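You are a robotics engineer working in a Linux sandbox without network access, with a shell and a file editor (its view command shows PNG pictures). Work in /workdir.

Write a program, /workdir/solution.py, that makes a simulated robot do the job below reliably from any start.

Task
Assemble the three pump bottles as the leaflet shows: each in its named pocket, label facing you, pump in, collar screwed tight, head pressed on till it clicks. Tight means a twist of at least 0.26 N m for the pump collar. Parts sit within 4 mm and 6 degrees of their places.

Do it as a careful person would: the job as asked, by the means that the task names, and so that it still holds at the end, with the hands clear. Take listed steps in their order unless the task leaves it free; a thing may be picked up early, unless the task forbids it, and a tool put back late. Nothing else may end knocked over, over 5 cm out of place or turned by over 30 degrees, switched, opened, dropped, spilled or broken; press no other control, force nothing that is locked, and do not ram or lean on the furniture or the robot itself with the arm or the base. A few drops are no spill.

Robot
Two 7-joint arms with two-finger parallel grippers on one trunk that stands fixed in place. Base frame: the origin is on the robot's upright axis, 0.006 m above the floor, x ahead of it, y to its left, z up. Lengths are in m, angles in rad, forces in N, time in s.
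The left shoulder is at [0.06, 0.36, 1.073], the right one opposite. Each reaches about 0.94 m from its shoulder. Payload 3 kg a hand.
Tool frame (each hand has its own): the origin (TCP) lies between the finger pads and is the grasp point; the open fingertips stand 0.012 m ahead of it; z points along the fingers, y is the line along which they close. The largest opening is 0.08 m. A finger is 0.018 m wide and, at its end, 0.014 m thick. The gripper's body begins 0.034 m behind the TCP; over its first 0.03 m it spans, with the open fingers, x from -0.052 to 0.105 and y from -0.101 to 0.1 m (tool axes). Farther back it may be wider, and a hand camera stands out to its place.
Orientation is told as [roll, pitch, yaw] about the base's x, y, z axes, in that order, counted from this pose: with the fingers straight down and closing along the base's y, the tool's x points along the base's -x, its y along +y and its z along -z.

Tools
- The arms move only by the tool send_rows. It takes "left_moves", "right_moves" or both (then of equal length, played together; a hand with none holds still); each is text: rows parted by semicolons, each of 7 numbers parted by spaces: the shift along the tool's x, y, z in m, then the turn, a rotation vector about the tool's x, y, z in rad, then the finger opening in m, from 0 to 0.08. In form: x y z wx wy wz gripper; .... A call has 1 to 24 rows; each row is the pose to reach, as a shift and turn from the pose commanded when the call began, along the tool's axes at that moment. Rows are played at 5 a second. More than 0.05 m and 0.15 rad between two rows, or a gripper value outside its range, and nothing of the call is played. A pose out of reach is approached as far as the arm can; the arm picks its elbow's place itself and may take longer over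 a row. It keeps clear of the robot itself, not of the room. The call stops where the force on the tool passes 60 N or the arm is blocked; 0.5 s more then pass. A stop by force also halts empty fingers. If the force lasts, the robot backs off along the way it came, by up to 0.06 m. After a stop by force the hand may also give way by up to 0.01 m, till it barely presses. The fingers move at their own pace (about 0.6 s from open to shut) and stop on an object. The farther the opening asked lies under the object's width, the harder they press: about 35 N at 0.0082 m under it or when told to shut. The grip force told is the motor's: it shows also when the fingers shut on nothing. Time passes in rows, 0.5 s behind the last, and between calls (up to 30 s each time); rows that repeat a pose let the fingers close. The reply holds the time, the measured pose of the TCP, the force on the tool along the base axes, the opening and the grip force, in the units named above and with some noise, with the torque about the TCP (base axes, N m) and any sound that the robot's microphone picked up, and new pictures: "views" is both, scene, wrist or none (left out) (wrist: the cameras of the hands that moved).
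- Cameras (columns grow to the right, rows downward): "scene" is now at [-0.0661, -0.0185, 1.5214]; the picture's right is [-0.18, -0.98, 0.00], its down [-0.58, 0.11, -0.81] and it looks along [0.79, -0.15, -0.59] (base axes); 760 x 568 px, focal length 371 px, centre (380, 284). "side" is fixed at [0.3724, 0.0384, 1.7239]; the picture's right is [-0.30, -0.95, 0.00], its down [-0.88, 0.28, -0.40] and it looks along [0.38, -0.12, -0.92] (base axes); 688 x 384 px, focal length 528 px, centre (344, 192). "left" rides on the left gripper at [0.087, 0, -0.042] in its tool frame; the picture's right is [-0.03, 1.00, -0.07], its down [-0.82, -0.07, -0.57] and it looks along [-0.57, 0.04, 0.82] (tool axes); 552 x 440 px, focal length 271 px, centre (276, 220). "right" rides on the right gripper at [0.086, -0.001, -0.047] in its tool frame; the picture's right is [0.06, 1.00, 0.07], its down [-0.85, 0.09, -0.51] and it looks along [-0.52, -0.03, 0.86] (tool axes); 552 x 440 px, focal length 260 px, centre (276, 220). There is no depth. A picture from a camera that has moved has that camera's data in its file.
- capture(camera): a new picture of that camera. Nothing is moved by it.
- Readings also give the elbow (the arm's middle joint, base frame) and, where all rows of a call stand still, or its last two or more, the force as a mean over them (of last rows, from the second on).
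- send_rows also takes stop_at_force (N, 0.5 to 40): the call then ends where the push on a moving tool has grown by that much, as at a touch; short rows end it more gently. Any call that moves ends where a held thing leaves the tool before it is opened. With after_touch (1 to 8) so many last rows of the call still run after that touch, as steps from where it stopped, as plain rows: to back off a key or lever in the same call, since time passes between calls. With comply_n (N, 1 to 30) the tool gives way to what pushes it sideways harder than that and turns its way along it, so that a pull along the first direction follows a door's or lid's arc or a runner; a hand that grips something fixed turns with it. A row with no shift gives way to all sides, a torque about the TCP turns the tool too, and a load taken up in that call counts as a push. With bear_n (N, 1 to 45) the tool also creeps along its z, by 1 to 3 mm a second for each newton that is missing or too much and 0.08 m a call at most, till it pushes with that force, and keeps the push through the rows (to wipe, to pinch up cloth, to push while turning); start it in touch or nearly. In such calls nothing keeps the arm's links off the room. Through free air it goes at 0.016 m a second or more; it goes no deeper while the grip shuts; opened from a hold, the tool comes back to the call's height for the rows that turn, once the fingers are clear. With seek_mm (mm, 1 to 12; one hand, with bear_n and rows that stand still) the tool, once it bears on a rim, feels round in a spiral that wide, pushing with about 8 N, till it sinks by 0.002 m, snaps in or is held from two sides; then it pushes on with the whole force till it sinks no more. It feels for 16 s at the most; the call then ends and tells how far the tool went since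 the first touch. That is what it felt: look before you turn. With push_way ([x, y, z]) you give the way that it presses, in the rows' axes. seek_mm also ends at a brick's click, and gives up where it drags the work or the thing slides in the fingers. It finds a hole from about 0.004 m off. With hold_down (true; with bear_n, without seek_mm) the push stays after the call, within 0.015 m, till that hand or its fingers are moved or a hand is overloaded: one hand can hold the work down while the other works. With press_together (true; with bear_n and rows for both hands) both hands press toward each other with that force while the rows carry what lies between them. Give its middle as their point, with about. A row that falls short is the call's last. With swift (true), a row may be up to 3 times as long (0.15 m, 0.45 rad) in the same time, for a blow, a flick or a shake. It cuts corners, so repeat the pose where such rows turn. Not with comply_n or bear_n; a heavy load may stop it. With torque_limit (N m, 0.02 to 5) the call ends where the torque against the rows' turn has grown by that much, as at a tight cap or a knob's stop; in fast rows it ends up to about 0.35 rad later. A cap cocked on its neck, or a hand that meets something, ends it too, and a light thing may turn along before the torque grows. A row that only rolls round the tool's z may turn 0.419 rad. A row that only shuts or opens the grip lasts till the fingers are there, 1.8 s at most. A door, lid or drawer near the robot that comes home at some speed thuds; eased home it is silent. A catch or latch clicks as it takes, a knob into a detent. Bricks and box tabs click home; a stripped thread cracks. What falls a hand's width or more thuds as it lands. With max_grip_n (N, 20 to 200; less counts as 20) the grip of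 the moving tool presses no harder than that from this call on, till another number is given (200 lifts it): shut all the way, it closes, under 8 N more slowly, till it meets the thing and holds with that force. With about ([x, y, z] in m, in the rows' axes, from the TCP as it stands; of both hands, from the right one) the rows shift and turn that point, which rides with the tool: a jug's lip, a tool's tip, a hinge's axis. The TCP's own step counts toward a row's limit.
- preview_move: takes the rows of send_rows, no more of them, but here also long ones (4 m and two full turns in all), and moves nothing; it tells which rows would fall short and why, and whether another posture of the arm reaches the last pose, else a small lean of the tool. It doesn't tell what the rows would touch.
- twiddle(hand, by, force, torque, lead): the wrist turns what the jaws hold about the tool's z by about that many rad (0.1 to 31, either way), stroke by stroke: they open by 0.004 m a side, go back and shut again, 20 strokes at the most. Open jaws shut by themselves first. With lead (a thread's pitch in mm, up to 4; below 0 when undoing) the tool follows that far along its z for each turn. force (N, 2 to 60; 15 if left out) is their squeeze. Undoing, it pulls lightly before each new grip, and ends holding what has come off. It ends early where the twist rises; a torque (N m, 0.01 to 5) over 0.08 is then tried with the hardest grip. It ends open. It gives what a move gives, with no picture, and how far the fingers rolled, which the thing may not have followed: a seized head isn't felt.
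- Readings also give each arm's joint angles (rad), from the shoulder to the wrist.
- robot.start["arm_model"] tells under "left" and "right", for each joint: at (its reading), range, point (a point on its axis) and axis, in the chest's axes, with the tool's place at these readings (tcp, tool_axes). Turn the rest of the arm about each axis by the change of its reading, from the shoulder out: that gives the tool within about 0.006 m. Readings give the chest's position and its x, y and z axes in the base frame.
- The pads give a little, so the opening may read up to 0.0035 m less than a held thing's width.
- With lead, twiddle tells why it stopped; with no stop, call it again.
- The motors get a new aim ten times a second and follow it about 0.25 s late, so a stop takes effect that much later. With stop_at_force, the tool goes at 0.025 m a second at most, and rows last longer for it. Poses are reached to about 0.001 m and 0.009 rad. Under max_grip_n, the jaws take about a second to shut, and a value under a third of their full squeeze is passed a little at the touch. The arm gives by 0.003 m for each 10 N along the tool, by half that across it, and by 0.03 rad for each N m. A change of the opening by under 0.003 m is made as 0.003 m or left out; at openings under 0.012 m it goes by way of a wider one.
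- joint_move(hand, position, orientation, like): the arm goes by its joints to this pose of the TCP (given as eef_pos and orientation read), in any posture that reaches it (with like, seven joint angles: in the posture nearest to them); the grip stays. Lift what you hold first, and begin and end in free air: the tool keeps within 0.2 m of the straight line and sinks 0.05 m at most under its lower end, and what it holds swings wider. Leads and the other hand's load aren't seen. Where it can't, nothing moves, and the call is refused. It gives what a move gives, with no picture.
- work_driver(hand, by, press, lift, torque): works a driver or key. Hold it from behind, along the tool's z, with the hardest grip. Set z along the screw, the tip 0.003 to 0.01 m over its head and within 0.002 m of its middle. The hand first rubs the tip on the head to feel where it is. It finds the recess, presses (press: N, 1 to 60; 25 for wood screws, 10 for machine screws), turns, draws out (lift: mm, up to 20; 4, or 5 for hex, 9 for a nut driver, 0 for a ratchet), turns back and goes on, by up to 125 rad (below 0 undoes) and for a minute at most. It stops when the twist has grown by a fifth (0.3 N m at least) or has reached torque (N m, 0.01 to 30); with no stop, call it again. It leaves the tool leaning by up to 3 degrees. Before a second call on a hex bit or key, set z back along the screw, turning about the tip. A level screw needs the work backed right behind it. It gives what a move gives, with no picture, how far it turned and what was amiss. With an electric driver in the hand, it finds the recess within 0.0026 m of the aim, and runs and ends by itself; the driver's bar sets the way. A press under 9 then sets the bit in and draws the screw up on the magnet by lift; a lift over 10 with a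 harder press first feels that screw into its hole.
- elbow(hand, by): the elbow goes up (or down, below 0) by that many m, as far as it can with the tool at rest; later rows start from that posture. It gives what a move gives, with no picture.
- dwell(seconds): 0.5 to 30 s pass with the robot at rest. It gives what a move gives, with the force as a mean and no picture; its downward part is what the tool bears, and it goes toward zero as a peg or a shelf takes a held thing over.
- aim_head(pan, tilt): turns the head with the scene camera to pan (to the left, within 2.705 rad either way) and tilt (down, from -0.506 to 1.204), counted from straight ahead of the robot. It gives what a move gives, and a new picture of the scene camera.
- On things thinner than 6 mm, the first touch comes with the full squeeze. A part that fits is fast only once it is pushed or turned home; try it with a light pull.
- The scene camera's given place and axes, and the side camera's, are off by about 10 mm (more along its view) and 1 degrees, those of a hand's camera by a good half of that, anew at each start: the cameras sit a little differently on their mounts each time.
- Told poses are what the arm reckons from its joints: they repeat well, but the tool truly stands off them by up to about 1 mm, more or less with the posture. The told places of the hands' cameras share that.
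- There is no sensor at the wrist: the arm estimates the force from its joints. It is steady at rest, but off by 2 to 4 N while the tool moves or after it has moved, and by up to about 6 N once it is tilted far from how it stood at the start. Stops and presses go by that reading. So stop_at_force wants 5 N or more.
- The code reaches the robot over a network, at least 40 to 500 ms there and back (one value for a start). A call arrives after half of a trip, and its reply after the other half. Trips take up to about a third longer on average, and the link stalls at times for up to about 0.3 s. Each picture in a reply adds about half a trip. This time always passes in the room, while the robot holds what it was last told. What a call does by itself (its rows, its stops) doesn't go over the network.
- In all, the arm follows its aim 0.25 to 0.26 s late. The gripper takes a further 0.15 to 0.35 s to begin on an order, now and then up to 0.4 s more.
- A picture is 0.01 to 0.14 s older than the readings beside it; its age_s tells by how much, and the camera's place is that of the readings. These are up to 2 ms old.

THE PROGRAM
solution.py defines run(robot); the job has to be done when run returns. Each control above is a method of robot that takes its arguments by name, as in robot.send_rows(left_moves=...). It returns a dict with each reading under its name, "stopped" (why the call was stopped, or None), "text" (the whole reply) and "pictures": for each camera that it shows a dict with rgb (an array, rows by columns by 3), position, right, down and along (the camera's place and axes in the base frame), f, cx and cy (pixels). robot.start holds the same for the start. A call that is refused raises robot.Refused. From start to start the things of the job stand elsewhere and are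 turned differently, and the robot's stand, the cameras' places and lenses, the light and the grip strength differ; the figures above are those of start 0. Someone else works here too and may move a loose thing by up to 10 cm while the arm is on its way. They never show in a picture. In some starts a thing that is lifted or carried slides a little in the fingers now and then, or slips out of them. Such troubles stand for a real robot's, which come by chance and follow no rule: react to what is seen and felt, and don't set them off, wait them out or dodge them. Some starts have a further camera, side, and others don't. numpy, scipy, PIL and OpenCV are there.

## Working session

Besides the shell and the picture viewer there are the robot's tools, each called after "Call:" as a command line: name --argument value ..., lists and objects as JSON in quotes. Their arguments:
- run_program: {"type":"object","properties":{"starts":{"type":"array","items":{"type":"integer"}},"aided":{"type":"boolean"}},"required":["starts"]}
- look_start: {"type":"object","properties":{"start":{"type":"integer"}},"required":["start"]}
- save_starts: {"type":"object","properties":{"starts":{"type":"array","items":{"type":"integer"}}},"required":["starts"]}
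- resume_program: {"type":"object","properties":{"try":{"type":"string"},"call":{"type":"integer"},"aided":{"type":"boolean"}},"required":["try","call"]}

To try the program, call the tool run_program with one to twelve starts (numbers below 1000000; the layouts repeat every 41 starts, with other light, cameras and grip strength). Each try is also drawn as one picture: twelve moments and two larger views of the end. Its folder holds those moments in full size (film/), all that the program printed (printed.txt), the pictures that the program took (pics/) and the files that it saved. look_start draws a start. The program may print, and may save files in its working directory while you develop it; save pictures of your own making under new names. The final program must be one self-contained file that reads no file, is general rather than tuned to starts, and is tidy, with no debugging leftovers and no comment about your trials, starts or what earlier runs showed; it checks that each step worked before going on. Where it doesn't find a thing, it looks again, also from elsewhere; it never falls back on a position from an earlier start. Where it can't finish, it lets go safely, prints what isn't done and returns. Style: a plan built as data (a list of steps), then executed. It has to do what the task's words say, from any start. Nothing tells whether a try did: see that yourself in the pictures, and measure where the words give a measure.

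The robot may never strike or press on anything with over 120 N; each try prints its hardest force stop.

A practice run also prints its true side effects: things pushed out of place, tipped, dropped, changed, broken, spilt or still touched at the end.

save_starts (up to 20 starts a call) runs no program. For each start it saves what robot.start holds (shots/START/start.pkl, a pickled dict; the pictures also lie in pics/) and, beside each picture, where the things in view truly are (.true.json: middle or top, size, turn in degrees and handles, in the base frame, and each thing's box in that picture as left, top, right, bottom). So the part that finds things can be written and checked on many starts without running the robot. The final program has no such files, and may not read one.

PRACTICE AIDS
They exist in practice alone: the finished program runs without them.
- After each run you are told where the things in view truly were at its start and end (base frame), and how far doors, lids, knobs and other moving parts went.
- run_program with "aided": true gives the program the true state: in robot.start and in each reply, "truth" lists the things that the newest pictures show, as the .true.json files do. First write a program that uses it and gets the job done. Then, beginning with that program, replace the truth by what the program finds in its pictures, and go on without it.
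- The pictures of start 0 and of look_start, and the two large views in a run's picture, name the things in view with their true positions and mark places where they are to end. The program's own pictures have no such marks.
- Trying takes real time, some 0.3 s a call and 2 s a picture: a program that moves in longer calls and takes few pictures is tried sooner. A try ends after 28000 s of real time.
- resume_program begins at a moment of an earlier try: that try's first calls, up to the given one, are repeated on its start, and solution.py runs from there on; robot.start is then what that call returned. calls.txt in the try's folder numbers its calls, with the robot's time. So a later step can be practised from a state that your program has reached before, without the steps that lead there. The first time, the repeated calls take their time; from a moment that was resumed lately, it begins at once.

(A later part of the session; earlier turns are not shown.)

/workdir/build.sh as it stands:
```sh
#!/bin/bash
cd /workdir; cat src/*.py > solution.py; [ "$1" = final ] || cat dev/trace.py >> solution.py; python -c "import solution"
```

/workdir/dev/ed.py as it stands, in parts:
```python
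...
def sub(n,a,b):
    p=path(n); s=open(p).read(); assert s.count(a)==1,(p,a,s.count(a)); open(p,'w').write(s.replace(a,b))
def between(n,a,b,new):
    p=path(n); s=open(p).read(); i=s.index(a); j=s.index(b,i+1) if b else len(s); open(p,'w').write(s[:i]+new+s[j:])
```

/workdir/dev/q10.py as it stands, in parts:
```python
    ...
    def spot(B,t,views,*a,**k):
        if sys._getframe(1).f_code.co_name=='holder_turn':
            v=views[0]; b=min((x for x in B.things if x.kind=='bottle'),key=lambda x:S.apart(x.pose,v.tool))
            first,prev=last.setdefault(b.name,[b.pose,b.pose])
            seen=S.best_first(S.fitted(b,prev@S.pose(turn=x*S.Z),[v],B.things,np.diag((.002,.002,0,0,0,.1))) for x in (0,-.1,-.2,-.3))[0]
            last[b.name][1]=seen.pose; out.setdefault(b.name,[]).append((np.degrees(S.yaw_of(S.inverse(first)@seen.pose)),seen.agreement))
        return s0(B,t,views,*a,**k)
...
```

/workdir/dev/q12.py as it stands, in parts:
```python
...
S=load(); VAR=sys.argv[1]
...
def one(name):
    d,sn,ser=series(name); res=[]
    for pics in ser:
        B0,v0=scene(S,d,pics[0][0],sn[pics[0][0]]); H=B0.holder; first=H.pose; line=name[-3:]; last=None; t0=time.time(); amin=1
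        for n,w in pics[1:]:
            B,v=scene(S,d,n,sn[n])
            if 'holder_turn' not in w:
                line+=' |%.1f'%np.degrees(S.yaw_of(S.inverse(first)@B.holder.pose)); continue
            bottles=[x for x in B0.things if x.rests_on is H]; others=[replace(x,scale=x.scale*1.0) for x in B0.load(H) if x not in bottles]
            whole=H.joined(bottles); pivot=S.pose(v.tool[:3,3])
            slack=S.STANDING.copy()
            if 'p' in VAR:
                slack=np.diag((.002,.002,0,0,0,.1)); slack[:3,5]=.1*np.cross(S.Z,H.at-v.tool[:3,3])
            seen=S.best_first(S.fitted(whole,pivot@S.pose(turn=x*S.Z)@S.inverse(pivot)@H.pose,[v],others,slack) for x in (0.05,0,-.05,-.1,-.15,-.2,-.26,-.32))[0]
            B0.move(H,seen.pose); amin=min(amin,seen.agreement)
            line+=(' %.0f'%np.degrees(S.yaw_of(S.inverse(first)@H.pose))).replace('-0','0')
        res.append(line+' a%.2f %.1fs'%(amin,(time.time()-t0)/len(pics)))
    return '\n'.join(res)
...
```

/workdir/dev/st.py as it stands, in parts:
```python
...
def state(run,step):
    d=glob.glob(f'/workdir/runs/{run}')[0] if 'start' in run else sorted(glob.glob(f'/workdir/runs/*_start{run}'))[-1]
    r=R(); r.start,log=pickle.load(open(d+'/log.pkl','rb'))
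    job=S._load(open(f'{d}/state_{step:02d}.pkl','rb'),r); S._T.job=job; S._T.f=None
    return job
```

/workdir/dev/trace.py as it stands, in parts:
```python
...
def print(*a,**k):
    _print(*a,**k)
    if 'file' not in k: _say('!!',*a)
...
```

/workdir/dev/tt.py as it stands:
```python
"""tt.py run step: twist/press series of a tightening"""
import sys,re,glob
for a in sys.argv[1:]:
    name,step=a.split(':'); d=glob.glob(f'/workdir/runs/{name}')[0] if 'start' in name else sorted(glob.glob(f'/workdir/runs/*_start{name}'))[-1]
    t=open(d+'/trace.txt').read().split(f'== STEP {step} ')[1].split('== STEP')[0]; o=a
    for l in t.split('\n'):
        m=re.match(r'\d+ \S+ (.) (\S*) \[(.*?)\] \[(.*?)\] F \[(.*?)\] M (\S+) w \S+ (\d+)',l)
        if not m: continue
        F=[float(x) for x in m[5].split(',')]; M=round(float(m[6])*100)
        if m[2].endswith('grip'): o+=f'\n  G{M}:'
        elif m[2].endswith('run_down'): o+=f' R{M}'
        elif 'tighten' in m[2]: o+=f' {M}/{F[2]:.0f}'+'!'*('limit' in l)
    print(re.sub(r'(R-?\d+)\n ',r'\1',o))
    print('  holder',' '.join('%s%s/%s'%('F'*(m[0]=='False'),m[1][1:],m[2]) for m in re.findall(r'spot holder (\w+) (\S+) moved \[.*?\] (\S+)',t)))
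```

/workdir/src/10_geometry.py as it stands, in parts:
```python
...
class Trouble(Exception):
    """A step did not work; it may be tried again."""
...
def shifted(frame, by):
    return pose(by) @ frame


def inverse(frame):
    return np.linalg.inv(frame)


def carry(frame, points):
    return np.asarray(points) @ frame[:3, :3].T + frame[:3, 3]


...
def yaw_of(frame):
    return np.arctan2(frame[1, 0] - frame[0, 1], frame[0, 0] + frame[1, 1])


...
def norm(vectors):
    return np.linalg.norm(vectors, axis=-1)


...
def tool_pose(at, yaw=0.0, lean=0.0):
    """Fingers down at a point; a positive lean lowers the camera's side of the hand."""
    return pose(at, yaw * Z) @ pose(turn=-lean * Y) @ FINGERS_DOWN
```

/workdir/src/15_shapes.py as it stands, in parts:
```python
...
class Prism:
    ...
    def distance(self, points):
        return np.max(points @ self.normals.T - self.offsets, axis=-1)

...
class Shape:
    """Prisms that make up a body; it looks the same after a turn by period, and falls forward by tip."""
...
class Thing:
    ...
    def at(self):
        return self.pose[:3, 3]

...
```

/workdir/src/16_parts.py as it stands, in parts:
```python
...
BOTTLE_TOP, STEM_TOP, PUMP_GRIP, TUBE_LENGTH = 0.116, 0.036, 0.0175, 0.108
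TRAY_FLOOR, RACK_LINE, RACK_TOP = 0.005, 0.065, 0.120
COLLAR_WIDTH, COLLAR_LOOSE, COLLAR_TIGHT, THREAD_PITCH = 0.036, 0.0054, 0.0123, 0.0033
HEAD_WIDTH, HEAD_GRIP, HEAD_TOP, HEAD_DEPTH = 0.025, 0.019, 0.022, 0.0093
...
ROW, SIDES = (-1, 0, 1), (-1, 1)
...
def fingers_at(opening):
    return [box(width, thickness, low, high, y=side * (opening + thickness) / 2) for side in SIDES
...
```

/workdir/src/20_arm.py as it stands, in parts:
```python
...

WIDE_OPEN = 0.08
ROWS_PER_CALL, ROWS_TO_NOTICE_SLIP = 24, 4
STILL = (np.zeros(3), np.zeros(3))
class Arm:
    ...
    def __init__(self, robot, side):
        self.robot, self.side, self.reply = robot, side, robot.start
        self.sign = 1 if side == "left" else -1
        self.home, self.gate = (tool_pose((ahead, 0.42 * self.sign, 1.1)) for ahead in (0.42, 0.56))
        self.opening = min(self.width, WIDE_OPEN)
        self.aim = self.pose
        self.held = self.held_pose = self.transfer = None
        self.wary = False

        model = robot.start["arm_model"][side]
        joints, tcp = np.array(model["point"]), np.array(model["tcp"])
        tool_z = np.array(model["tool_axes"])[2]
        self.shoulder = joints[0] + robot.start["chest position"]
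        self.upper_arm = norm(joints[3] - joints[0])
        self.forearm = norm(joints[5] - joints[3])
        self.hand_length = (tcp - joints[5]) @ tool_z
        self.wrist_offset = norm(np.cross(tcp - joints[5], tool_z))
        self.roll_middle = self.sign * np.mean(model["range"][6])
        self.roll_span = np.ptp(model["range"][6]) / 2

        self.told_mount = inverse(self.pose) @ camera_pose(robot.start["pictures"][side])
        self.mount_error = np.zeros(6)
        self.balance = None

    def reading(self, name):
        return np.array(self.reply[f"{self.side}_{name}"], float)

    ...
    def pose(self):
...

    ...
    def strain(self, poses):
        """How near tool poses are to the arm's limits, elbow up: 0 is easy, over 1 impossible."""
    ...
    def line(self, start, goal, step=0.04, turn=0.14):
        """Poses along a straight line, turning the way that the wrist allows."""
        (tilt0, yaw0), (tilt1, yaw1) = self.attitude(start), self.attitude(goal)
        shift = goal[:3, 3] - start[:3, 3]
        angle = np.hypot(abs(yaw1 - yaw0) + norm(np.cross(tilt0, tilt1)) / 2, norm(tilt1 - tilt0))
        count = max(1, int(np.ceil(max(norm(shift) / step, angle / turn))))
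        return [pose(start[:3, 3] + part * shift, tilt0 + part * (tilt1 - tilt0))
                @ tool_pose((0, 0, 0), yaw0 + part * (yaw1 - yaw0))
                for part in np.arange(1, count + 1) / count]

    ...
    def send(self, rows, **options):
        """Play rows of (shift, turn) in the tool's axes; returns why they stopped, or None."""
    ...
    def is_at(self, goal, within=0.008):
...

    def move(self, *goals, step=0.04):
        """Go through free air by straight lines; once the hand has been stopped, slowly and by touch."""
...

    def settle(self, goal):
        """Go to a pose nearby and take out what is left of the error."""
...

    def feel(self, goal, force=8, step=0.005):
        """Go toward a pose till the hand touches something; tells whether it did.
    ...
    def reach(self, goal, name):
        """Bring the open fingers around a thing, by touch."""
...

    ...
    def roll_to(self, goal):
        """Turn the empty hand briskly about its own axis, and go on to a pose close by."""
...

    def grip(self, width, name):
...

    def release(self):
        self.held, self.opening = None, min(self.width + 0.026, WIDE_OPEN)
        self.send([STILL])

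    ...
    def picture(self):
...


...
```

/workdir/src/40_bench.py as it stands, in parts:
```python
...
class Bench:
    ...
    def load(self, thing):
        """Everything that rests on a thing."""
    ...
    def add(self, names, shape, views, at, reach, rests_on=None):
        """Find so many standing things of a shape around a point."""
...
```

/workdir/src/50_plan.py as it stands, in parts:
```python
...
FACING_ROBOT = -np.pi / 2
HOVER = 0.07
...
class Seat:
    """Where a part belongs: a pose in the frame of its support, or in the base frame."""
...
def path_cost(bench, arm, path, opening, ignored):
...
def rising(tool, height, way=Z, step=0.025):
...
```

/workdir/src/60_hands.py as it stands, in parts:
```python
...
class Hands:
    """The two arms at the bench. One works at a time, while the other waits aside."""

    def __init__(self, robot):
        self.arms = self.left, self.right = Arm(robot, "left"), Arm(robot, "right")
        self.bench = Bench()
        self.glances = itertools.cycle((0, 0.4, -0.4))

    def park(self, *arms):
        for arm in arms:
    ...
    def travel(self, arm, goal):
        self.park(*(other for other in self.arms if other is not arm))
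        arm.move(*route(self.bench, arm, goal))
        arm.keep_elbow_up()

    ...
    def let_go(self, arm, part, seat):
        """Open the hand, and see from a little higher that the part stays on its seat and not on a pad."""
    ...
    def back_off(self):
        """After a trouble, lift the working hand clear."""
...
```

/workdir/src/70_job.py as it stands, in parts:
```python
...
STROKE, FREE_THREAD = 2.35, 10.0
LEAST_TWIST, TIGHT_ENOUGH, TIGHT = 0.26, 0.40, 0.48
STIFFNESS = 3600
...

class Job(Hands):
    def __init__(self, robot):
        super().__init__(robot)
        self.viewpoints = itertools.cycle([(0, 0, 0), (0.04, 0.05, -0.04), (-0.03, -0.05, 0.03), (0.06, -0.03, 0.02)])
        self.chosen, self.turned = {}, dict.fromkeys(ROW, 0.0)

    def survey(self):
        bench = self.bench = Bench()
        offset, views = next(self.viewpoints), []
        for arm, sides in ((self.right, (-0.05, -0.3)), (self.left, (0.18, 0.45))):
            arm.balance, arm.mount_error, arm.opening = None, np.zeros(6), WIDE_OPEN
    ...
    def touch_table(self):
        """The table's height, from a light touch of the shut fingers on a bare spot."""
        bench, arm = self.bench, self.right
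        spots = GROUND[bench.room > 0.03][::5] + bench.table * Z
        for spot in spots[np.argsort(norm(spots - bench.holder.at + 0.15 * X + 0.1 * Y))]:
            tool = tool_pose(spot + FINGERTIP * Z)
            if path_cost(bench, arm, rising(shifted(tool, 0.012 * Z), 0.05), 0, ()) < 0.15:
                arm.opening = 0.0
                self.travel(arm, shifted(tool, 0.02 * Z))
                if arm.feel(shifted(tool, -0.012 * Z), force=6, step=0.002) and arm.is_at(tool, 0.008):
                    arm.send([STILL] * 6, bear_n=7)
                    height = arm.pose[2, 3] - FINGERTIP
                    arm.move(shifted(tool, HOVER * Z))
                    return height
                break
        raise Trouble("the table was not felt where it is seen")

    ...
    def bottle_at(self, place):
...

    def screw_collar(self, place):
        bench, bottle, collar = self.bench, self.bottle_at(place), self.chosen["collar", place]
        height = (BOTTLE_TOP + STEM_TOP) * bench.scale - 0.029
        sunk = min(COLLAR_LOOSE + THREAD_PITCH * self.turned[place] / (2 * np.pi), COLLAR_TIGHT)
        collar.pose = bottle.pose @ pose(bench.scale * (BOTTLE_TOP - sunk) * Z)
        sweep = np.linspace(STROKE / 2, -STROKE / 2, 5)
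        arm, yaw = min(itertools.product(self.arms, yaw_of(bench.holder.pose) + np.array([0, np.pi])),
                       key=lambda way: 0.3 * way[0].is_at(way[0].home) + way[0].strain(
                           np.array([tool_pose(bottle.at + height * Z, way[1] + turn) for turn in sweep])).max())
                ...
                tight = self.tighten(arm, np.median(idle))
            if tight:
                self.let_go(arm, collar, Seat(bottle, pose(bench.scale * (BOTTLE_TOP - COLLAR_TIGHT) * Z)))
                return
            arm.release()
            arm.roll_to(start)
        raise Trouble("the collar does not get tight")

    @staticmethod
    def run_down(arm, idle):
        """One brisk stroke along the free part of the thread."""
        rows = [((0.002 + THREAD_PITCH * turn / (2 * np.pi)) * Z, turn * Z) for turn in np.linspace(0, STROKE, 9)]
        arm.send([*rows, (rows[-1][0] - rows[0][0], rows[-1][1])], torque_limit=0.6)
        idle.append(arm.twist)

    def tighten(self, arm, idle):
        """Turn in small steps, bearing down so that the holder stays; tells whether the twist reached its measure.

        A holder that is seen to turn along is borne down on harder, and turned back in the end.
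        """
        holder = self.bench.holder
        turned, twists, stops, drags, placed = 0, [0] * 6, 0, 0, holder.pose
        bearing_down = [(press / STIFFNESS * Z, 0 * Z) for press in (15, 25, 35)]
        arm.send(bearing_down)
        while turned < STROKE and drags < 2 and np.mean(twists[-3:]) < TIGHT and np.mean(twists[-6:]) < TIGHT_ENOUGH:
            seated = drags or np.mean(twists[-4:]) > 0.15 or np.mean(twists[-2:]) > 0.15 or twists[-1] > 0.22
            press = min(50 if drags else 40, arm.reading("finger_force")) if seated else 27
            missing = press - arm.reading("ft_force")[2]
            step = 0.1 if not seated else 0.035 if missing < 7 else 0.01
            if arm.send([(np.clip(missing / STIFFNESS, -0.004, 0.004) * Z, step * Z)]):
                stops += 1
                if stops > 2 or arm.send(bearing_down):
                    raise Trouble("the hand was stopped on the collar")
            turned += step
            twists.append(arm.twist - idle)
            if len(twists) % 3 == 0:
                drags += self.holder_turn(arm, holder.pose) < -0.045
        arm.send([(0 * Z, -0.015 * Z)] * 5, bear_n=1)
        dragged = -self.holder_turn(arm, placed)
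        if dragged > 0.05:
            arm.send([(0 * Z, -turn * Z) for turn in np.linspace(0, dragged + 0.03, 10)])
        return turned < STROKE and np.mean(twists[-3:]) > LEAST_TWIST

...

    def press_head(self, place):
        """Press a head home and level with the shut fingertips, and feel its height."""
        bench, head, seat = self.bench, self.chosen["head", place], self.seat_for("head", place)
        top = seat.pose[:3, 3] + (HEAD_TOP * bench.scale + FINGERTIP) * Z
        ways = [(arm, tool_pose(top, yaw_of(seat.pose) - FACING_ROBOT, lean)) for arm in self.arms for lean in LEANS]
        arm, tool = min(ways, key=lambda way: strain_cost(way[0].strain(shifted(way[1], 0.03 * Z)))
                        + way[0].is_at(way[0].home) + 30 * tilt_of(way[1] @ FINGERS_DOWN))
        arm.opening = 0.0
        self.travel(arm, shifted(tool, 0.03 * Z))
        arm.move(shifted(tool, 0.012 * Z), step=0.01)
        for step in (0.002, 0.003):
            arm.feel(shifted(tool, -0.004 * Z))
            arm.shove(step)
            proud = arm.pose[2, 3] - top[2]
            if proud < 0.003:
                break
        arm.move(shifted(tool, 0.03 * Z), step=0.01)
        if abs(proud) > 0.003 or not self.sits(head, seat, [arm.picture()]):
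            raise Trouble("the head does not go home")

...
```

```bash
cd /workdir && for d in runs/0[34]*_start*; do [ -f $d/trace.txt ] && awk -v d=$(basename $d) '/== STEP/{s=$3} /let_go.feel/{c[s]++} END{o=""; for(k in c) o=o" "k":"c[k]; if(o) print d o}' $d/trace.txt; done | tr '\n' ';'; echo; python dev/tt.py 042_start262:11 | cut -c1-600; cat src/50_plan.py
```

```text
031_start228 20:4;032_start232 14:8;038_start238 20:4;039_start215 14:4;039_start248 1:4 20:4;041_start215 14:8;042_start255 17:8;047_start258 13:4;
042_start262:11
  G13: R-6 G9: R12 G3: R10 G0: R8 G13: 13/15 23/22 7/24 6/25 14/26 9/27 7/27 3/26 11/27 5/27 1/26 14/25 8/25 3/26 15/27 5/28 -5/27 15/26 15/26 4/26 2/25 5/28 13/27 14/27 18/26 4/2
  G2: 0/16 -11/21 -1/26 -2/26 4/26 -1/23 2/27 -1/27 8/27 10/27 16/26 24/26 2/26 0/27 6/26 9/28 13/28 25/25 18/27 3/26 18/27 29/28 32/26 42/31 42/36 54/37 64/38 57/38 10/2
  holder .50/0.1 .44/-11.9

# ---------------------------------------------------------------- choosing grips, ways and places

FACING_ROBOT = -np.pi / 2
HOVER = 0.07
LEANS = (0, 0.1, -0.1, 0.2, -0.2, 0.3, -0.3, 0.4, -0.4)
SLANTS = (0, 0.6, -0.6)
MOST_STRAIN, AWKWARD = 0.95, 6.0


@dataclass(frozen=True)
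class Hold:
    """Where the fingers take a part: the TCP, yaw and lean of the tool in the part's frame, and the width there.

    A makeshift hold only serves to set the part down somewhere else.
    """
    at: tuple
    yaw: float
    width: float
    cost: float = 0.0
    makeshift: bool = False
    lean: float = 0.0


@dataclass(frozen=True)
class Handling:
    """How a part is held, how far it rises to come free, and how far it sinks to its seat."""
    holds: list
    spare_opening: float
    lift: float
    entry: float
    lean_cost: float
    slants: tuple = (0,)
    proud: float = 0.004


def handling_of(part):
    size = part.scale
    if part.shape is HOLDER:
        height = HOLDER_TOP * size - 0.008
        walls = [Hold((0, side * 0.0363 * size, height), yaw, 0.0193 * size) for side in SIDES for yaw in (0, np.pi)]
        dividers = [Hold((side * POCKET_PITCH * size / 2, 0, height), way * np.pi / 2, 0.0307 * size)
                    for side in SIDES for way in SIDES]
        return Handling(walls + dividers, 0.02, 0.035, 0.035, 1.5, proud=0.012)
    if part.shape is PUMP:
        length = TUBE_LENGTH * size + 0.012
        return Handling([Hold((0, 0, PUMP_GRIP), yaw, 0.0132 * size) for yaw in ALL_ROUND], 0.02, length, length, 6)
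    if part.shape is COLLAR:
        holds = [Hold((0, 0, height), yaw, COLLAR_WIDTH * size, cost)
                 for height, cost in ((0.017, 0), (0.011 * size + 0.0135, 2)) for yaw in ALL_ROUND]
        return Handling(holds, 0.009, 0, (STEM_TOP + COLLAR_LOOSE) * size + 0.008, 3, SLANTS, 0.007)
    if part.shape is HEAD:
        holds = [Hold((0, 0, height), side * np.pi / 2 + skew, HEAD_WIDTH * size, cost + abs(skew) + (side < 0))
                 for height, cost in ((HEAD_GRIP * size, 0), (0.011 * size + 0.0135, 1))
                 for side in SIDES for skew in (0, 0.25, -0.25, 0.5, -0.5)]
        holds += [Hold((0, -out * size, HEAD_GRIP * size), yaw + side * np.pi / 2, width * size, 1, True)
                  for out, width, yaws in ((0, HEAD_WIDTH + 0.002, (0.62, -0.62, 0.8, -0.8)), (0.029, 0.008, (0,)),
                                           (0.013, 0.05, np.pi / 2 + np.linspace(-0.36, 0.36, 5)))
                  for side in SIDES for yaw in yaws]
        return Handling(holds, 0.009, 0, HEAD_DEPTH * size + 0.008, 3, SLANTS, 0.011)
    entry = (HOLDER_TOP - POCKET_FLOOR) * size + 0.012
    if part.lying:
        holds = [Hold(size * (height * Z - 0.012 * np.sign(lean) * level(yaw)), yaw, 0.052 * size, 0, True, lean)
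                 for height, leans in ((0.088, (0.8, -1.15)), (0.06, (1.6, -1.6)), (0.03, (1.6, -1.6)))
                 for lean in leans for yaw in ALL_ROUND[::6]]
        return Handling(holds, 0.02, HOVER, entry, 2)
    holds = [Hold((0, 0, BOTTLE_TOP * size + 0.001), yaw, 0.0274 * size) for yaw in ALL_ROUND]
    return Handling(holds, 0.02, 0.04, entry, 5)


@dataclass
class Seat:
    """Where a part belongs: a pose in the frame of its support, or in the base frame."""
    support: Thing
    offset: np.ndarray

    @property
    def pose(self):
        return self.support.pose @ self.offset if self.support else self.offset


@dataclass
class Transfer:
    """A way to bring a part to its seat: tool is the grip in the part's frame, path the hand's way out from it."""
    cost: float
    arm: Arm
    tool: np.ndarray
    width: float
    opening: float
    way: np.ndarray
    path: list
    origin: Seat
    seat: Seat = None


def strain_cost(strain):
    return np.where(strain > MOST_STRAIN, np.inf, strain ** 2)


def gap_cost(gap):
    return np.where(gap < 0, np.inf, 3 * ramp(gap, 0.012, 0) ** 3 + 3 * ramp(gap, 0.003, 0))


def path_cost(bench, arm, path, opening, ignored):
    cost = strain_cost(arm.strain(np.array(path)).max())
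    if np.isinf(cost) or not bench.within_span(path[0]):
        return np.inf
    aside = abs(wrap(arm.attitude(path[0])[1] - arm.bearing(path[0][:3, 3])))
    return float(cost + 0.05 * aside + gap_cost(bench.clearance(path, opening, ignored).min()))


def rising(tool, height, way=Z, step=0.025):
    return [shifted(tool, part * way) for part in np.linspace(0, height, int(height / step) + 2)]


def picks(bench, arm, part, lean, ignored, makeshift=False):
    """The ways in which a hand with this lean can take a part from where it is."""
    handling = handling_of(part)
    for hold in handling.holds:
        tool, opening = tool_pose(hold.at, hold.yaw, hold.lean + lean), hold.width + handling.spare_opening
        grip = part.pose @ tool
        if hold.makeshift > makeshift or np.isinf(path_cost(bench, arm, [grip], opening, ignored)):
            continue
        options, doubt = [], 2 * sum(norm(turn_of(inverse(tool) @ failed)) < 0.25 for failed in part.failed_grips)
        for slant in handling.slants:
            way = unit(Z + slant * np.cross(grip[:3, 1], Z))
            path = rising(grip, max(HOVER, handling.lift), way, 0.004 if slant else 0.025)
            path += rising(path[-1], 0.05)[1:] if slant else []
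            cost = path_cost(bench, arm, path, opening, ignored) + 0.3 * abs(slant) + doubt
            options.append(Transfer(cost + hold.cost + handling.lean_cost * abs(lean), arm, tool, hold.width,
                                    opening, way, path, Seat(None, part.pose)))
            if cost < 0.3:
                break
        best = min(options, key=lambda option: option.cost)
        if np.isfinite(best.cost):
            yield best


def plan_transfer(bench, arms, part, seat):
    """The easiest way to bring a part onto a seat, or None."""
    handling, ignored = handling_of(part), [part, seat.support]
    if seat.support not in (None, bench.holder):
        ignored += bench.load(seat.support)
    best, place_costs = None, {}
    for lean, arm in itertools.product(LEANS, arms):
        if best and best.cost < handling.lean_cost * abs(lean):
            break
        for pick in picks(bench, arm, part, lean, (part,), seat.support is None):
            for turn in (0,) if part.shape.period else ALL_ROUND:
                tool = seat.pose @ pose(turn=turn * Z) @ pick.tool
                key = arm, tuple(np.round(tool, 4).flat)
                if key not in place_costs:
                    path = rising(tool, handling.entry if seat.support else 2 * HOVER)
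                    place_costs[key] = path_cost(bench, arm, path, pick.opening, ignored)
                if pick.cost + place_costs[key] < (best.cost if best else np.inf):
                    best = replace(pick, cost=pick.cost + place_costs[key],
                                   seat=Seat(seat.support, seat.offset @ pose(turn=turn * Z)))
    return best


def can_go_on(bench, arms, part, stop, seat):
    """Whether a part could easily be brought from another pose to its seat or, if it lay there, be stood up."""
    actual, part.pose = part.pose, stop
    seats = [Seat(None, upright(*part.at[:2], bench.table, yaw)) for yaw in ALL_ROUND[::3]] if part.lying else [seat]
    easy = any(getattr(plan_transfer(bench, arms, part, each), "cost", np.inf) < 4 for each in seats)
    part.pose = actual
    return easy


def plan_stopover(bench, arms, part, seat):
    """A free spot on the table or on a tray where a part can be set down and taken anew, or None."""
    spots = np.vstack([GROUND[::12, ::12][bench.room[::12, ::12] > 0.045] + bench.table * Z, bench.bottle_spots,
                       bench.tray.to_base([(x, -0.06, TRAY_FLOOR) for x in np.linspace(-0.07, 0.07, 5)])])
    handiness = norm(spots - part.at) + spots[:, 0] - np.minimum(norm(spots - bench.holder.at), 0.25)
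    spots = spots[np.argsort(handiness)]
    for stance, radius in [(pose(), 0.044), (part.tipped(), 0.075)][:1 + part.lying]:
        free = spots[bench.free_radius(spots, part) > radius][:10]
        transfers = (plan_transfer(bench, arms, part, Seat(None, upright(*spot, yaw_of(seat.pose) + turn) @ stance))
                     for turn in (0, 1.6, -1.6, 3.1, 0.8, -0.8, 2.4, -2.4) for spot in free)
        useful = (each for each in transfers if each and can_go_on(bench, arms, part, each.seat.pose, seat))
        best = min(itertools.islice(useful, 5), key=lambda transfer: transfer.cost, default=None)
        if best:
            return best.seat
    return None


def plan_rake(bench, arm, pump_pose, collar, goal):
    """Tool poses that put the tip of a held pump into a collar, draw it to a point and come out."""
    pump, options = Thing("pump", PUMP, pump_pose, bench.scale), []
    for turn, lean in itertools.product((0, 0.25, -0.25, 0.5, -0.5), (0.45, 0.6, 0.75)):
        tool = tool_pose((0, 0, 0), yaw_of(bench.tray.pose) + np.pi / 2 + turn, lean)
        axis, near_tip = (tool @ pump_pose)[:3, 2], carry(tool @ pump_pose, (0.009 - TUBE_LENGTH * bench.scale) * Z)
        corners = [shifted(tool, at + 0.0155 * bench.scale * Z - near_tip + out * axis)
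                   for at, out in ((goal, 0.04), (collar.at, 0.02), (collar.at, 0), (goal, 0), (goal, 0.04))]
        path = np.array(arm.lines(corners, 0.02))
        gap = bench.clearance(path, 0.013, (collar, arm.held), pump).min()
        options.append((strain_cost(arm.strain(path).max()) + gap_cost(gap) + 2 * (1 - axis[2]) + abs(turn), corners))
    cost, corners = min(options, key=lambda option: option[0])
    if np.isinf(cost):
        raise OutOfReach(f"not even a tube reaches the {collar.name}")
    return corners


def rake_goal(bench, arms, collar, seat):
    """The nearest point on the tray to which a collar can slide and from which it can be taken."""
    goals = bench.tray.to_base([(x, y, TRAY_FLOOR) for x in np.linspace(-0.08, 0.08, 9) for y in (-0.005, -0.025)])
    ways = collar.at + np.linspace(0.2, 1, 9)[:, None, None] * (goals - collar.at)
    tightness = ramp(np.min([bench.free_radius(points, collar) for points in ways], axis=0), 0.025, 0)
    for goal in goals[np.argsort(norm(goals - collar.at) + tightness)]:
        if can_go_on(bench, arms, collar, pose(goal), seat):
            return goal
    raise OutOfReach(f"there is no better place for the {collar.name}")


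def reach_cost(arm, points, lean_cost):
    """How hard it is for an arm to work at each of these points."""
    return np.min([strain_cost(arm.strain(np.array([tool_pose(at, arm.bearing(at), lean) for at in points])))
                   + lean_cost * lean for lean in (0, 0.1, 0.2, 0.3)], axis=0)


def crowding_cost(bench, arm, part, feet):
    """How hard it is to pick a part up when a bottle stands at each of these points."""
    ignored = [thing for thing in bench.things if thing is part or bench.tray not in (thing, thing.rests_on)]
    heights, radii = bench.scale * np.array([(0.05, 0.085, 0.13, 0.16), (0.03, 0.03, 0.018, 0.018)])
    column = feet[:, None] + heights[:, None] * Z
    costs = np.full(len(feet), 5.0)
    for pick in (pick for lean in LEANS[:7] for pick in picks(bench, arm, part, lean, ignored)):
        open_ = costs > pick.cost
        own = np.array([carry(inverse(tool), column[open_]) for tool in pick.path])
        gaps = np.min([prism.distance(own) - radii for prism in HAND_BODY], axis=(0, 1, 3))
        costs[open_] = np.minimum(costs[open_], pick.cost + gap_cost(gaps))
    return costs


def holder_places(bench, left, right):
    """Poses on the bare table in which the holder faces the robot, the handiest first."""
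    holder = bench.holder
    outline = holder.scale * HOLDER.points[::5]
    places, costs = [], []
    for yaw in FACING_ROBOT + np.array([0, 0.06, -0.06, 0.12, -0.12, 0.24, -0.24, 0.5, -0.5, 0.8, -0.8]):
        if places and abs(yaw - FACING_ROBOT) > 0.3:
            break
        centres = GROUND[::2][bench.room[::2] > 0.045] + bench.table * Z
        centres = centres[np.all([norm(centres - arm.shoulder) < 0.92 for arm in (left, right)], axis=0)]
        room = bench.room[ground_cells(centres[:, None] + carry(pose(turn=yaw * Z), outline))].min(axis=1)
        places += [upright(*centre, yaw) for centre in centres[room > 0]]
        costs.extend(3 * abs(yaw - FACING_ROBOT) + 0.025 / room[room > 0])
    if abs(wrap(yaw_of(holder.pose) - FACING_ROBOT)) < 0.1:
        places, costs = places + [holder.pose], costs + [0.3]
    if not places:
        return []
    feet = np.array([carry(place, holder.scale * POCKET_PITCH * np.outer(ROW, X)) for place in places])
    spots, index = np.unique(np.round(feet.reshape(-1, 3) / 0.008) * 0.008, axis=0, return_inverse=True)
    index = index.reshape(-1, 3)
    reach = reach_cost(left, spots + 0.17 * bench.scale * Z, 5) + reach_cost(right, spots + 0.27 * bench.scale * Z, 8)
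    costs = costs + np.minimum(reach, 6)[index].sum(axis=1)
    for part in bench.things:
        if part.shape in (COLLAR, HEAD):
            costs += crowding_cost(bench, right, part, spots)[index].max(axis=1)
    return [places[each] for each in np.argsort(costs)]


def within_reach(arm, tool):
    """The tool pose, drawn toward the shoulder as far as it has to be."""
    inward = -level(arm.bearing(tool[:3, 3]))
    return next((each for each in rising(tool, 0.15, inward) if arm.strain(each) < MOST_STRAIN), tool)


def way_out(bench, arm):
    """The direction in which a hand can rise: slanting, if the rack is above it."""
    others = [thing for thing in bench.things if thing is not bench.tray]
    return max((unit(Z + slant * np.cross(arm.pose[:3, 1], Z)) for slant in SLANTS),
               key=lambda way: min(0, *bench.clearance(rising(arm.pose, HOVER, way)[1:], arm.width, others)))


def route(bench, arm, goal):
    """Corners of a clear way for the hand and its load to a pose, as low as it can be."""
    start = arm.pose

    def gap(*corners):
        path = [corners[0]] + arm.lines(corners, 0.02, 0.14)
        if arm.strain(np.array(path)).max() > max(1, arm.strain(start) + 0.02):
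            return -1
        return bench.clearance_of(arm, path)

    ample = min(0.008, gap(start), gap(goal)) - 0.002
    heights = np.arange(min(start[2, 3], goal[2, 3]), max(start[2, 3], goal[2, 3], bench.table + 0.4) + 0.05, 0.02)
    for least, height in itertools.product((ample, min(ample, 0) - 0.001), heights):
        up, over = (within_reach(arm, shifted(end, (height - end[2, 3]) * Z)) if height > end[2, 3] else end
                    for end in (start, goal))
        detours = [[], [tool_pose(end[:3, 3], arm.attitude(end)[1]) for end in (up, over)]]
        if arm.held is bench.holder:
            detours += [[shifted(over, up[:3, 3] - over[:3, 3])], [shifted(up, over[:3, 3] - up[:3, 3])]]
        for between in detours:
            if gap(up, *between, over) > 0.015 and min(gap(start, up), gap(over, goal)) > least:
                return [each for each in (up, *between, over) if each is not start and each is not goal] + [goal]
    raise Trouble(f"there is no clear way for the {arm.side} hand")


def vantages(bench, arm, target, distance, azimuth, pitch):
    """Poses from which a hand's camera looks at a point, nearest to the wished direction first."""
    mount = arm.mount
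    for turn, nod in sorted(itertools.product((0, 0.25, -0.25, 0.5, -0.5), (0, 0.15, -0.15, 0.3, -0.3)), key=norm):
        along = np.sin(pitch + nod) * level(azimuth + turn) - np.cos(pitch + nod) * Z
        tool = tool_pose((0, 0, 0), azimuth + turn, pitch + nod - np.arctan2(-mount[0, 2], mount[2, 2]))
        tool = shifted(tool, target - distance * along - (tool @ mount)[:3, 3])
        inside = tool[0, 3] > 0.33 and bench.within_span(tool)
        if inside and arm.strain(tool) < 0.7 and bench.clearance_of(arm, [tool]) > 0.02:
            yield np.hypot(turn, nod) + arm.strain(tool), tool
```

```bash
cd /workdir/dev && cat ed.py st.py && cat > e1.py <<'E'
from ed import *
sub('20','''        count = max(1, int(np.ceil(max(norm(shift) / step, angle / turn))))''','''        count = max(1, int(np.ceil(max(norm(shift) / step, -shift[2] / STEP_DOWN, angle / turn))))''')
sub('20','''WIDE_OPEN = 0.08
''','''WIDE_OPEN, STEP_DOWN = 0.08, 0.02
''')
sub('20','''        self.wary = False
''','''        self.wary = self.steadying = False
''')
sub('20','''        self.held, self.opening = None, min(self.width + 0.026, WIDE_OPEN)
''','''        self.held, self.steadying, self.opening = None, False, self.opening or min(self.width + 0.026, WIDE_OPEN)
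''')
sub('60','''if other is not arm))''','''if other is not arm and not other.steadying))''')
sub('60','''One works at a time, while the other waits aside."""''','''One works at a time, while the other waits aside or steadies the work."""''')
sub('16','''COLLAR_WIDTH, COLLAR_LOOSE, COLLAR_TIGHT, THREAD_PITCH = 0.036,''','''NECK_WIDTH, COLLAR_WIDTH, COLLAR_LOOSE, COLLAR_TIGHT, THREAD_PITCH = 0.0274, 0.036,''')
sub('50','yaw, 0.0274 * size)','yaw, NECK_WIDTH * size)')
sub('70','''                self.travel(arm, shifted(tool, 0.02 * Z))
                if arm.feel(shifted(tool, -0.012 * Z), force=6, step=0.002) and arm.is_at(tool, 0.008):
''','''                self.travel(arm, shifted(tool, 0.06 * Z))
                arm.feel(shifted(tool, 0.02 * Z))
                if arm.feel(shifted(tool, -0.012 * Z), force=6, step=0.002) and arm.is_at(tool, 0.008):
''')
sub('70','''        self.chosen, self.turned = {}, dict.fromkeys(ROW, 0.0)
''','''        self.chosen, self.turned, self.holder_slides = {}, dict.fromkeys(ROW, 0.0), False
''')
between('70','    def screw_collar(self, place):','    @staticmethod','''    def reach_neck(self, arm, bottle, yaw, lean=0.0):
        """Bring the open fingers around the neck of a bottle in the holder; returns their pose."""
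        bench, height = self.bench, neck_height(bottle)
        arm.opening = COLLAR_WIDTH * bench.scale + 0.01
        self.travel(arm, tool_pose(bottle.at + (height + 0.055) * Z, yaw, lean))
        view = arm.picture()
        bench.holder.lost = not (bench.spot(bench.holder, [view]) and bench.spot(bottle, [view]))
        if bench.holder.lost:
            raise Trouble("the holder is not where it was")
        tool = tool_pose(bottle.at + height * Z, yaw, lean)
        arm.settle(shifted(tool, 0.05 * Z))
        arm.reach(tool, bottle.name)
        return tool

    def steady(self, place):
        """Hold an outer bottle with the hand on its side, leaning away from the other hand."""
        bench, bottle, arm = self.bench, self.bottle_at(place), self.arms[place > 0]
        yaw = yaw_of(bench.holder.pose) - FACING_ROBOT + 1.15 * place
        for lean in (0.45, 0.3):
            path = rising(tool_pose(bottle.at + neck_height(bottle) * Z, yaw, lean), HOVER)
            if path_cost(bench, arm, path, 0.06, (bottle, *bench.load(bottle))) < 3:
                self.reach_neck(arm, bottle, yaw, lean)
                arm.grip((COLLAR_WIDTH if self.turned[place] else NECK_WIDTH) * bench.scale, bottle.name)
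                arm.steadying = True
                return

    def screw_collar(self, place):
        bench, bottle, collar = self.bench, self.bottle_at(place), self.chosen["collar", place]
        sunk = min(COLLAR_LOOSE + THREAD_PITCH * self.turned[place] / (2 * np.pi), COLLAR_TIGHT)
        collar.pose = bottle.pose @ pose(bench.scale * (BOTTLE_TOP - sunk) * Z)
        if place and self.holder_slides:
            self.steady(-place)
        free = [arm for arm in self.arms if not arm.steadying]
        neck, sweep = bottle.at + neck_height(bottle) * Z, np.linspace(STROKE / 2, -STROKE / 2, 5)
        arm, yaw = min(itertools.product(free, yaw_of(bench.holder.pose) + np.array([0, np.pi])),
                       key=lambda way: 0.3 * way[0].is_at(way[0].home)
                       + way[0].strain(np.array([tool_pose(neck, way[1] + turn) for turn in sweep])).max())
        start, idle = self.reach_neck(arm, bottle, yaw + STROKE / 2), [arm.twist]
        for _ in range(12):
            arm.grip(COLLAR_WIDTH * bench.scale, collar.name)
            idle.append(arm.twist)
            self.turned[place] += STROKE
            if self.turned[place] < FREE_THREAD:
                tight = self.run_down(arm, idle)
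            else:
                tight = self.tighten(arm, np.median(idle), watch=len(free) > 1)
            arm.release()
            arm.roll_to(start)
            if tight:
                self.let_go(arm, collar, Seat(bottle, pose(bench.scale * (BOTTLE_TOP - COLLAR_TIGHT) * Z)))
                self.back_off()
                return
        raise Trouble("the collar does not get tight")

''')
between('70','    def tighten(self, arm, idle):','    def press_head','''    def tighten(self, arm, idle, watch):
        """Turn in small steps, bearing down so that the holder stays; tells whether the twist reached its measure.

        A watched holder that is seen to turn along is borne down on harder, and turned back in the end.
        """
        holder = self.bench.holder
        turned, twists, stops, drags, placed = 0, [0] * 6, 0, 0, holder.pose
        bearing_down = [(press / STIFFNESS * Z, 0 * Z) for press in (15, 25, 35)]
        arm.send(bearing_down)
        while turned < STROKE and drags < 2 and np.mean(twists[-3:]) < TIGHT and np.mean(twists[-6:]) < TIGHT_ENOUGH:
            seated = drags or np.mean(twists[-4:]) > 0.15 or np.mean(twists[-2:]) > 0.15 or twists[-1] > 0.22
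            press = 50 if drags else min(40, arm.reading("finger_force")) if seated else 27
            missing = press - arm.reading("ft_force")[2]
            step = 0.1 if not seated else 0.035 if missing < 7 else 0.01
            if arm.send([(np.clip(missing / STIFFNESS, -0.004, 0.004) * Z, step * Z)]):
                stops += 1
                if stops > 2 or arm.send(bearing_down):
                    raise Trouble("the hand was stopped on the collar")
            turned += step
            twists.append(arm.twist - idle)
            if watch and len(twists) % 3 == 0:
                drags += self.holder_drag(arm, holder.pose) > 0.05
        arm.send([(0 * Z, -0.015 * Z)] * 5, bear_n=1)
        dragged = watch and self.holder_drag(arm, placed)
        if dragged > 0.06:
            arm.send([(0 * Z, -turn * Z) for turn in np.linspace(0, dragged + 0.03, 10)])
            self.bench.move(holder, placed)
            if not self.holder_slides:
                self.holder_slides = True
                raise Trouble("the holder turns along and has to be held")
        return turned < STROKE and np.mean(twists[-3:]) > LEAST_TWIST

    def holder_drag(self, arm, since):
        """How far a new picture shows the holder turned along from an earlier pose."""
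        self.bench.spot(self.bench.holder, [arm.picture()], least=0)
        return -yaw_of(inverse(since) @ self.bench.holder.pose)

''')
sub('70','''

class Job(Hands):''','''

def neck_height(bottle):
    """How high the TCP is over a bottle's foot when the fingers hold its collar, with the palm clear of the stem."""
    return (BOTTLE_TOP + STEM_TOP) * bottle.scale - 0.029


class Job(Hands):''')
E
python e1.py && cd .. && ./build.sh && cd dev && python - <<'E'
import re
s=open('q12.py').read()
s=s.replace("            bottles=[x","            if 's' in VAR:\n                B0.spot(H,[v],least=0); amin=min(amin,H.agreement); line+=(' %.0f'%np.degrees(S.yaw_of(S.inverse(first)@H.pose))).replace('-0','0'); continue\n            bottles=[x")
open('q12.py','w').write(s)
E
export OMP_NUM_THREADS=1 OPENBLAS_NUM_THREADS=1; python q12.py s
```

```text
import glob
def path(n): return glob.glob(f'/workdir/src/*{n}*.py')[0]
def sub(n,a,b):
    p=path(n); s=open(p).read(); assert s.count(a)==1,(p,a,s.count(a)); open(p,'w').write(s.replace(a,b))
def between(n,a,b,new):
    p=path(n); s=open(p).read(); i=s.index(a); j=s.index(b,i+1) if b else len(s); open(p,'w').write(s[:i]+new+s[j:])
"""load a saved state with the current solution.py"""
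import sys,pickle,glob,io,types,numpy as np
sys.path.insert(0,'/workdir')
import solution as S
class R:
    class Refused(Exception): pass
def state(run,step):
    d=glob.glob(f'/workdir/runs/{run}')[0] if 'start' in run else sorted(glob.glob(f'/workdir/runs/*_start{run}'))[-1]
    r=R(); r.start,log=pickle.load(open(d+'/log.pkl','rb'))
    job=S._load(open(f'{d}/state_{step:02d}.pkl','rb'),r); S._T.job=job; S._T.f=None
    return job
258 -1 0 -1 -1 -1 -1 0 -1 -1 0 -1 -1 -1 -1 -1 -1 -1 -1 -1 0 0 -1 -3 -4 -11 -16 |-16.8 a0.28 0.3s
258 -1 -2 -2 -2 -2 -3 -2 -2 -2 -2 -1 -1 -2 -2 -2 -2 -2 -2 -1 -1 -1 -1 -1 -2 |-2.4 a0.40 0.3s
258 0 0 0 0 -1 0 0 0 1 0 0 0 0 0 0 0 0 1 0 0 0 0 -3 -7 -11 -12 |-12.1 |-12.1 |-12.1 |-12.1 |0.6 |0.6 -13 -25 -25 -25 -25 -42 -46 -39 -31 -37 -33 |-28.3 a0.21 0.3s
255 -2 -1 -1 -1 0 -1 0 0 -1 -2 -1 -1 -1 0 |0.6 a0.47 0.3s
255 0 0 0 0 1 1 0 0 0 0 0 0 0 1 |1.1 a0.46 0.3s
255 -1 0 0 -1 0 0 0 0 0 0 0 0 0 0 |-0.7 a0.52 0.3s
264 -1 -1 -2 -2 -1 0 -1 -2 1 -1 -1 -2 -1 -1 -1 -1 -1 -1 |-0.9 a0.40 0.3s
264 0 0 -1 -1 0 0 0 0 0 0 0 -1 -1 -1 0 -1 0 0 |-0.1 a0.47 0.3s
264 0 0 1 1 1 1 1 1 0 0 0 0 1 1 1 1 0 0 |-0.1 a0.53 0.3s
265 0 0 0 0 -1 0 0 0 0 0 0 0 0 0 0 -1 |-1.7 a0.50 0.3s
265 1 0 0 0 -1 -1 -1 -1 -1 -1 -2 -1 -1 -2 -2 -2 -2 -2 -2 -3 -3 |-2.9 a0.46 0.3s
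265 0 0 1 1 1 0 1 0 0 0 0 1 1 0 -1 -2 -2 -2 -2 -3 |-1.4 a0.57 0.3s
266 0 0 -1 -2 -1 -1 -1 0 0 -1 -1 -1 0 -3 |-0.6 a0.48 0.3s
266 0 0 0 -1 0 -1 0 0 0 0 0 0 0 |0.2 a0.43 0.3s
266 0 0 1 0 0 0 0 0 0 0 0 1 0 |-0.1 a0.56 0.3s
267 0 -1 -1 -1 0 -1 0 -1 1 0 0 0 0 1 |0.5 a0.58 0.3s
267 0 -1 0 0 0 0 -1 -1 -1 0 0 1 1 |0.1 a0.50 0.3s
267 0 0 -1 0 0 0 0 0 0 0 0 0 -1 -1 |-1.5 a0.43 0.3s
268 0 0 0 0 0 -1 0 0 0 -1 0 0 0 0 0 0 |-0.0 a0.42 0.3s
268 0 0 0 0 0 0 0 0 0 0 0 0 0 0 0 0 |-0.1 a0.43 0.3s
268 0 0 0 0 0 0 0 0 0 0 0 -1 0 0 0 0 |-0.4 a0.55 0.3s
269 0 0 0 0 0 0 0 0 0 0 0 0 0 0 0 -1 -1 0 |-0.1 a0.56 0.3s
269 0 0 0 -1 0 0 0 0 0 0 0 0 -1 0 0 0 |-0.1 a0.55 0.3s
269 0 0 0 -1 0 0 0 0 0 0 0 1 0 0 0 0 |-0.2 a0.55 0.3s
```

```bash
cd /workdir/dev && python - <<'E'
from ed import *
sub('70','''            if not self.holder_slides:
                self.holder_slides = True
                raise Trouble("the holder turns along and has to be held")
''','''            known, self.holder_slides = self.holder_slides, True
            if not known and np.mean(twists[-3:]) < TIGHT_ENOUGH:
                raise Trouble("the holder turns along and has to be held")
''')
E
cd .. && ./build.sh && cd dev && cat > q13.py <<'E'
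from st import *
import os
hand=S.Shape(*S.HAND_BODY,*S.fingers_at(.062))
for k in (.92,1.):
  for lean in (.45,.3):
    for off in (1.15,1.35,1.57):
        h=S.tool_pose((0,-.168*k,0),off,lean); g=[]
        for rise in (0,.055):
          for t in np.linspace(-1.175,1.175,25):
            o=S.carry(S.inverse(S.tool_pose((0,0,rise),-np.pi/2+t))@h,hand.points); g.append(min(p.distance(o).min() for p in hand.prisms))
        print(k,lean,off,'%.3f'%min(g),end='; ')
print()
seen=set()
for d in sorted(glob.glob('/workdir/runs/0[34]*_start*'))[::-1]:
    n=int(d.split('start')[1])
    if n%41 in seen or not os.path.exists(d+'/state_09.pkl') or not os.path.exists(d+'/log.pkl'): continue
    try: J=state(os.path.basename(d),9)
    except Exception as e: continue
    seen.add(n%41); B=J.bench; o='%d %s %.0f'%(n,B.holder.at[:2].round(2),np.degrees(S.yaw_of(B.holder.pose)))
    for place in (1,-1):
        b=J.bottle_at(place); arm=J.arms[place>0]; yaw=S.yaw_of(B.holder.pose)-S.FACING_ROBOT+1.15*place
        o+=' | '+' '.join('%.1f'%S.path_cost(B,arm,S.rising(S.tool_pose(b.at+S.neck_height(b)*S.Z,yaw,lean),.07),.06,(b,*B.load(b))) for lean in (.45,.3))
        b=J.bottle_at(-place); arm=J.arms[place<0]
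        o+=' t '+' '.join('%.1f'%arm.strain(np.array([S.tool_pose(b.at+S.neck_height(b)*S.Z,S.yaw_of(B.holder.pose)+y+t) for t in np.linspace(-1.175,1.175,5)])).max() for y in ((0,np.pi) if place>0 else (np.pi,0)))
    print(o)
E
python q13.py
```

```text
0.92 0.45 1.15 0.018; 0.92 0.45 1.35 0.016; 0.92 0.45 1.57 0.018; 0.92 0.3 1.15 0.012; 0.92 0.3 1.35 0.012; 0.92 0.3 1.57 0.010; 1.0 0.45 1.15 0.026; 1.0 0.45 1.35 0.026; 1.0 0.45 1.57 0.027; 1.0 0.3 1.15 0.021; 1.0 0.3 1.35 0.020; 1.0 0.3 1.57 0.021; 
269 [0.65 0.09] -90 | 0.0 0.0 t 0.0 1.7 | 0.0 0.0 t 0.0 1.5
268 [0.63 0.06] -90 | 0.0 0.0 t 0.0 1.6 | 0.0 0.0 t 0.0 1.5
267 [0.66 0.02] -89 | 0.0 0.0 t 0.0 1.5 | 0.0 0.0 t 0.0 1.5
266 [0.61 0.11] -91 | 0.0 0.0 t 0.0 1.8 | 0.0 0.0 t 0.0 1.6
265 [0.58 0.16] -87 | 0.0 0.0 t 0.0 1.7 | 0.0 0.0 t 0.0 1.6
264 [0.57 0.11] -88 | 0.0 0.0 t 0.0 1.6 | 0.0 0.0 t 0.0 1.6
258 [0.56 0.07] -90 | 0.0 0.0 t 0.0 1.6 | 0.0 0.0 t 0.0 1.6
255 [0.65 0.03] -90 | 0.0 0.0 t 0.0 1.5 | 0.0 0.0 t 0.0 1.4
262 [0.64 0.11] -90 | 0.0 0.0 t 0.0 1.7 | 0.0 0.0 t 0.0 1.6
263 [0.64 0.09] -90 | 0.0 0.0 t 0.0 1.7 | 0.0 0.0 t 0.0 1.5
261 [0.63 0.03] -93 | 0.0 0.0 t 0.0 1.6 | 0.0 0.0 t 0.0 1.5
260 [0.61 0.09] -89 | 0.0 0.0 t 0.0 1.6 | 0.0 0.0 t 0.0 1.5
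259 [0.6  0.09] -91 | 0.0 0.0 t 0.0 1.7 | 0.0 0.0 t 0.0 1.6
257 [0.68 0.12] -92 | 0.0 0.0 t 0.0 1.9 | 0.0 0.0 t 0.0 1.6
256 [0.66 0.03] -92 | 0.0 0.0 t 0.0 1.6 | 0.0 0.0 t 0.0 1.4
254 [0.61 0.09] -90 | 0.0 0.0 t 0.0 1.7 | 0.0 0.0 t 0.0 1.5
253 [0.63 0.14] -87 | 0.0 0.0 t 0.0 1.7 | 0.0 0.0 t 0.0 1.5
252 [0.59 0.19] -88 | 0.0 0.0 t 0.0 1.9 | 0.0 0.0 t 0.0 1.7
251 [ 0.67 -0.01] -91 | 0.0 0.0 t 0.0 1.5 | 0.0 0.0 t 0.0 1.5
250 [0.6  0.14] -84 | 0.0 0.0 t 0.0 1.6 | 0.0 0.0 t 0.0 1.5
249 [0.63 0.06] -94 | 0.0 0.0 t 0.0 1.7 | 0.0 0.0 t 0.0 1.6
248 [ 0.64 -0.04] -91 | 0.0 0.0 t 0.0 1.4 | 0.0 0.0 t 0.0 1.5
247 [0.65 0.03] -90 | 0.0 0.0 t 0.0 1.5 | 0.0 0.0 t 0.0 1.4
246 [ 0.6  -0.04] -89 | 0.0 0.0 t 0.0 1.5 | 0.0 0.0 t 0.0 1.6
244 [0.65 0.08] -90 | 0.0 0.0 t 0.0 1.7 | 0.0 0.0 t 0.0 1.5
243 [0.63 0.08] -91 | 0.0 0.0 t 0.0 1.7 | 0.0 0.0 t 0.0 1.5
242 [0.58 0.12] -82 | 0.0 0.0 t 0.0 1.5 | 0.0 0.0 t 0.0 1.4
241 [0.64 0.1 ] -91 | 0.0 0.0 t 0.0 1.7 | 0.0 0.0 t 0.0 1.6
240 [0.57 0.15] -83 | 0.0 0.0 t 0.0 1.6 | 0.0 0.0 t 0.0 1.5
238 [0.61 0.11] -89 | 0.0 0.0 t 0.0 1.7 | 0.0 0.0 t 0.0 1.6
237 [0.61 0.09] -89 | 0.0 0.0 t 0.0 1.7 | 0.0 0.0 t 0.0 1.5
239 [0.59 0.12] -82 | 0.0 0.0 t 0.0 1.5 | 0.0 0.0 t 0.0 1.4
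236 [0.61 0.02] -89 | 0.0 0.0 t 0.0 1.4 | 0.0 0.0 t 0.0 1.4
232 [0.62 0.16] -83 | 0.0 0.0 t 0.0 1.6 | 0.0 0.0 t 0.0 1.5
231 [0.66 0.07] -86 | 0.0 0.0 t 0.0 1.6 | 0.0 0.0 t 0.0 1.5
235 [0.61 0.13] -89 | 0.0 0.0 t 0.0 1.7 | 0.0 0.0 t 0.0 1.6
234 [0.6  0.11] -86 | 0.0 0.0 t 0.0 1.6 | 0.0 0.0 t 0.0 1.5
233 [0.61 0.1 ] -90 | 0.0 0.0 t 0.0 1.7 | 0.0 0.0 t 0.0 1.6
230 [0.63 0.07] -90 | 0.0 0.0 t 0.0 1.6 | 0.0 0.0 t 0.0 1.5
229 [0.61 0.17] -83 | 0.0 0.0 t 0.0 1.7 | 0.0 0.0 t 0.0 1.5
```

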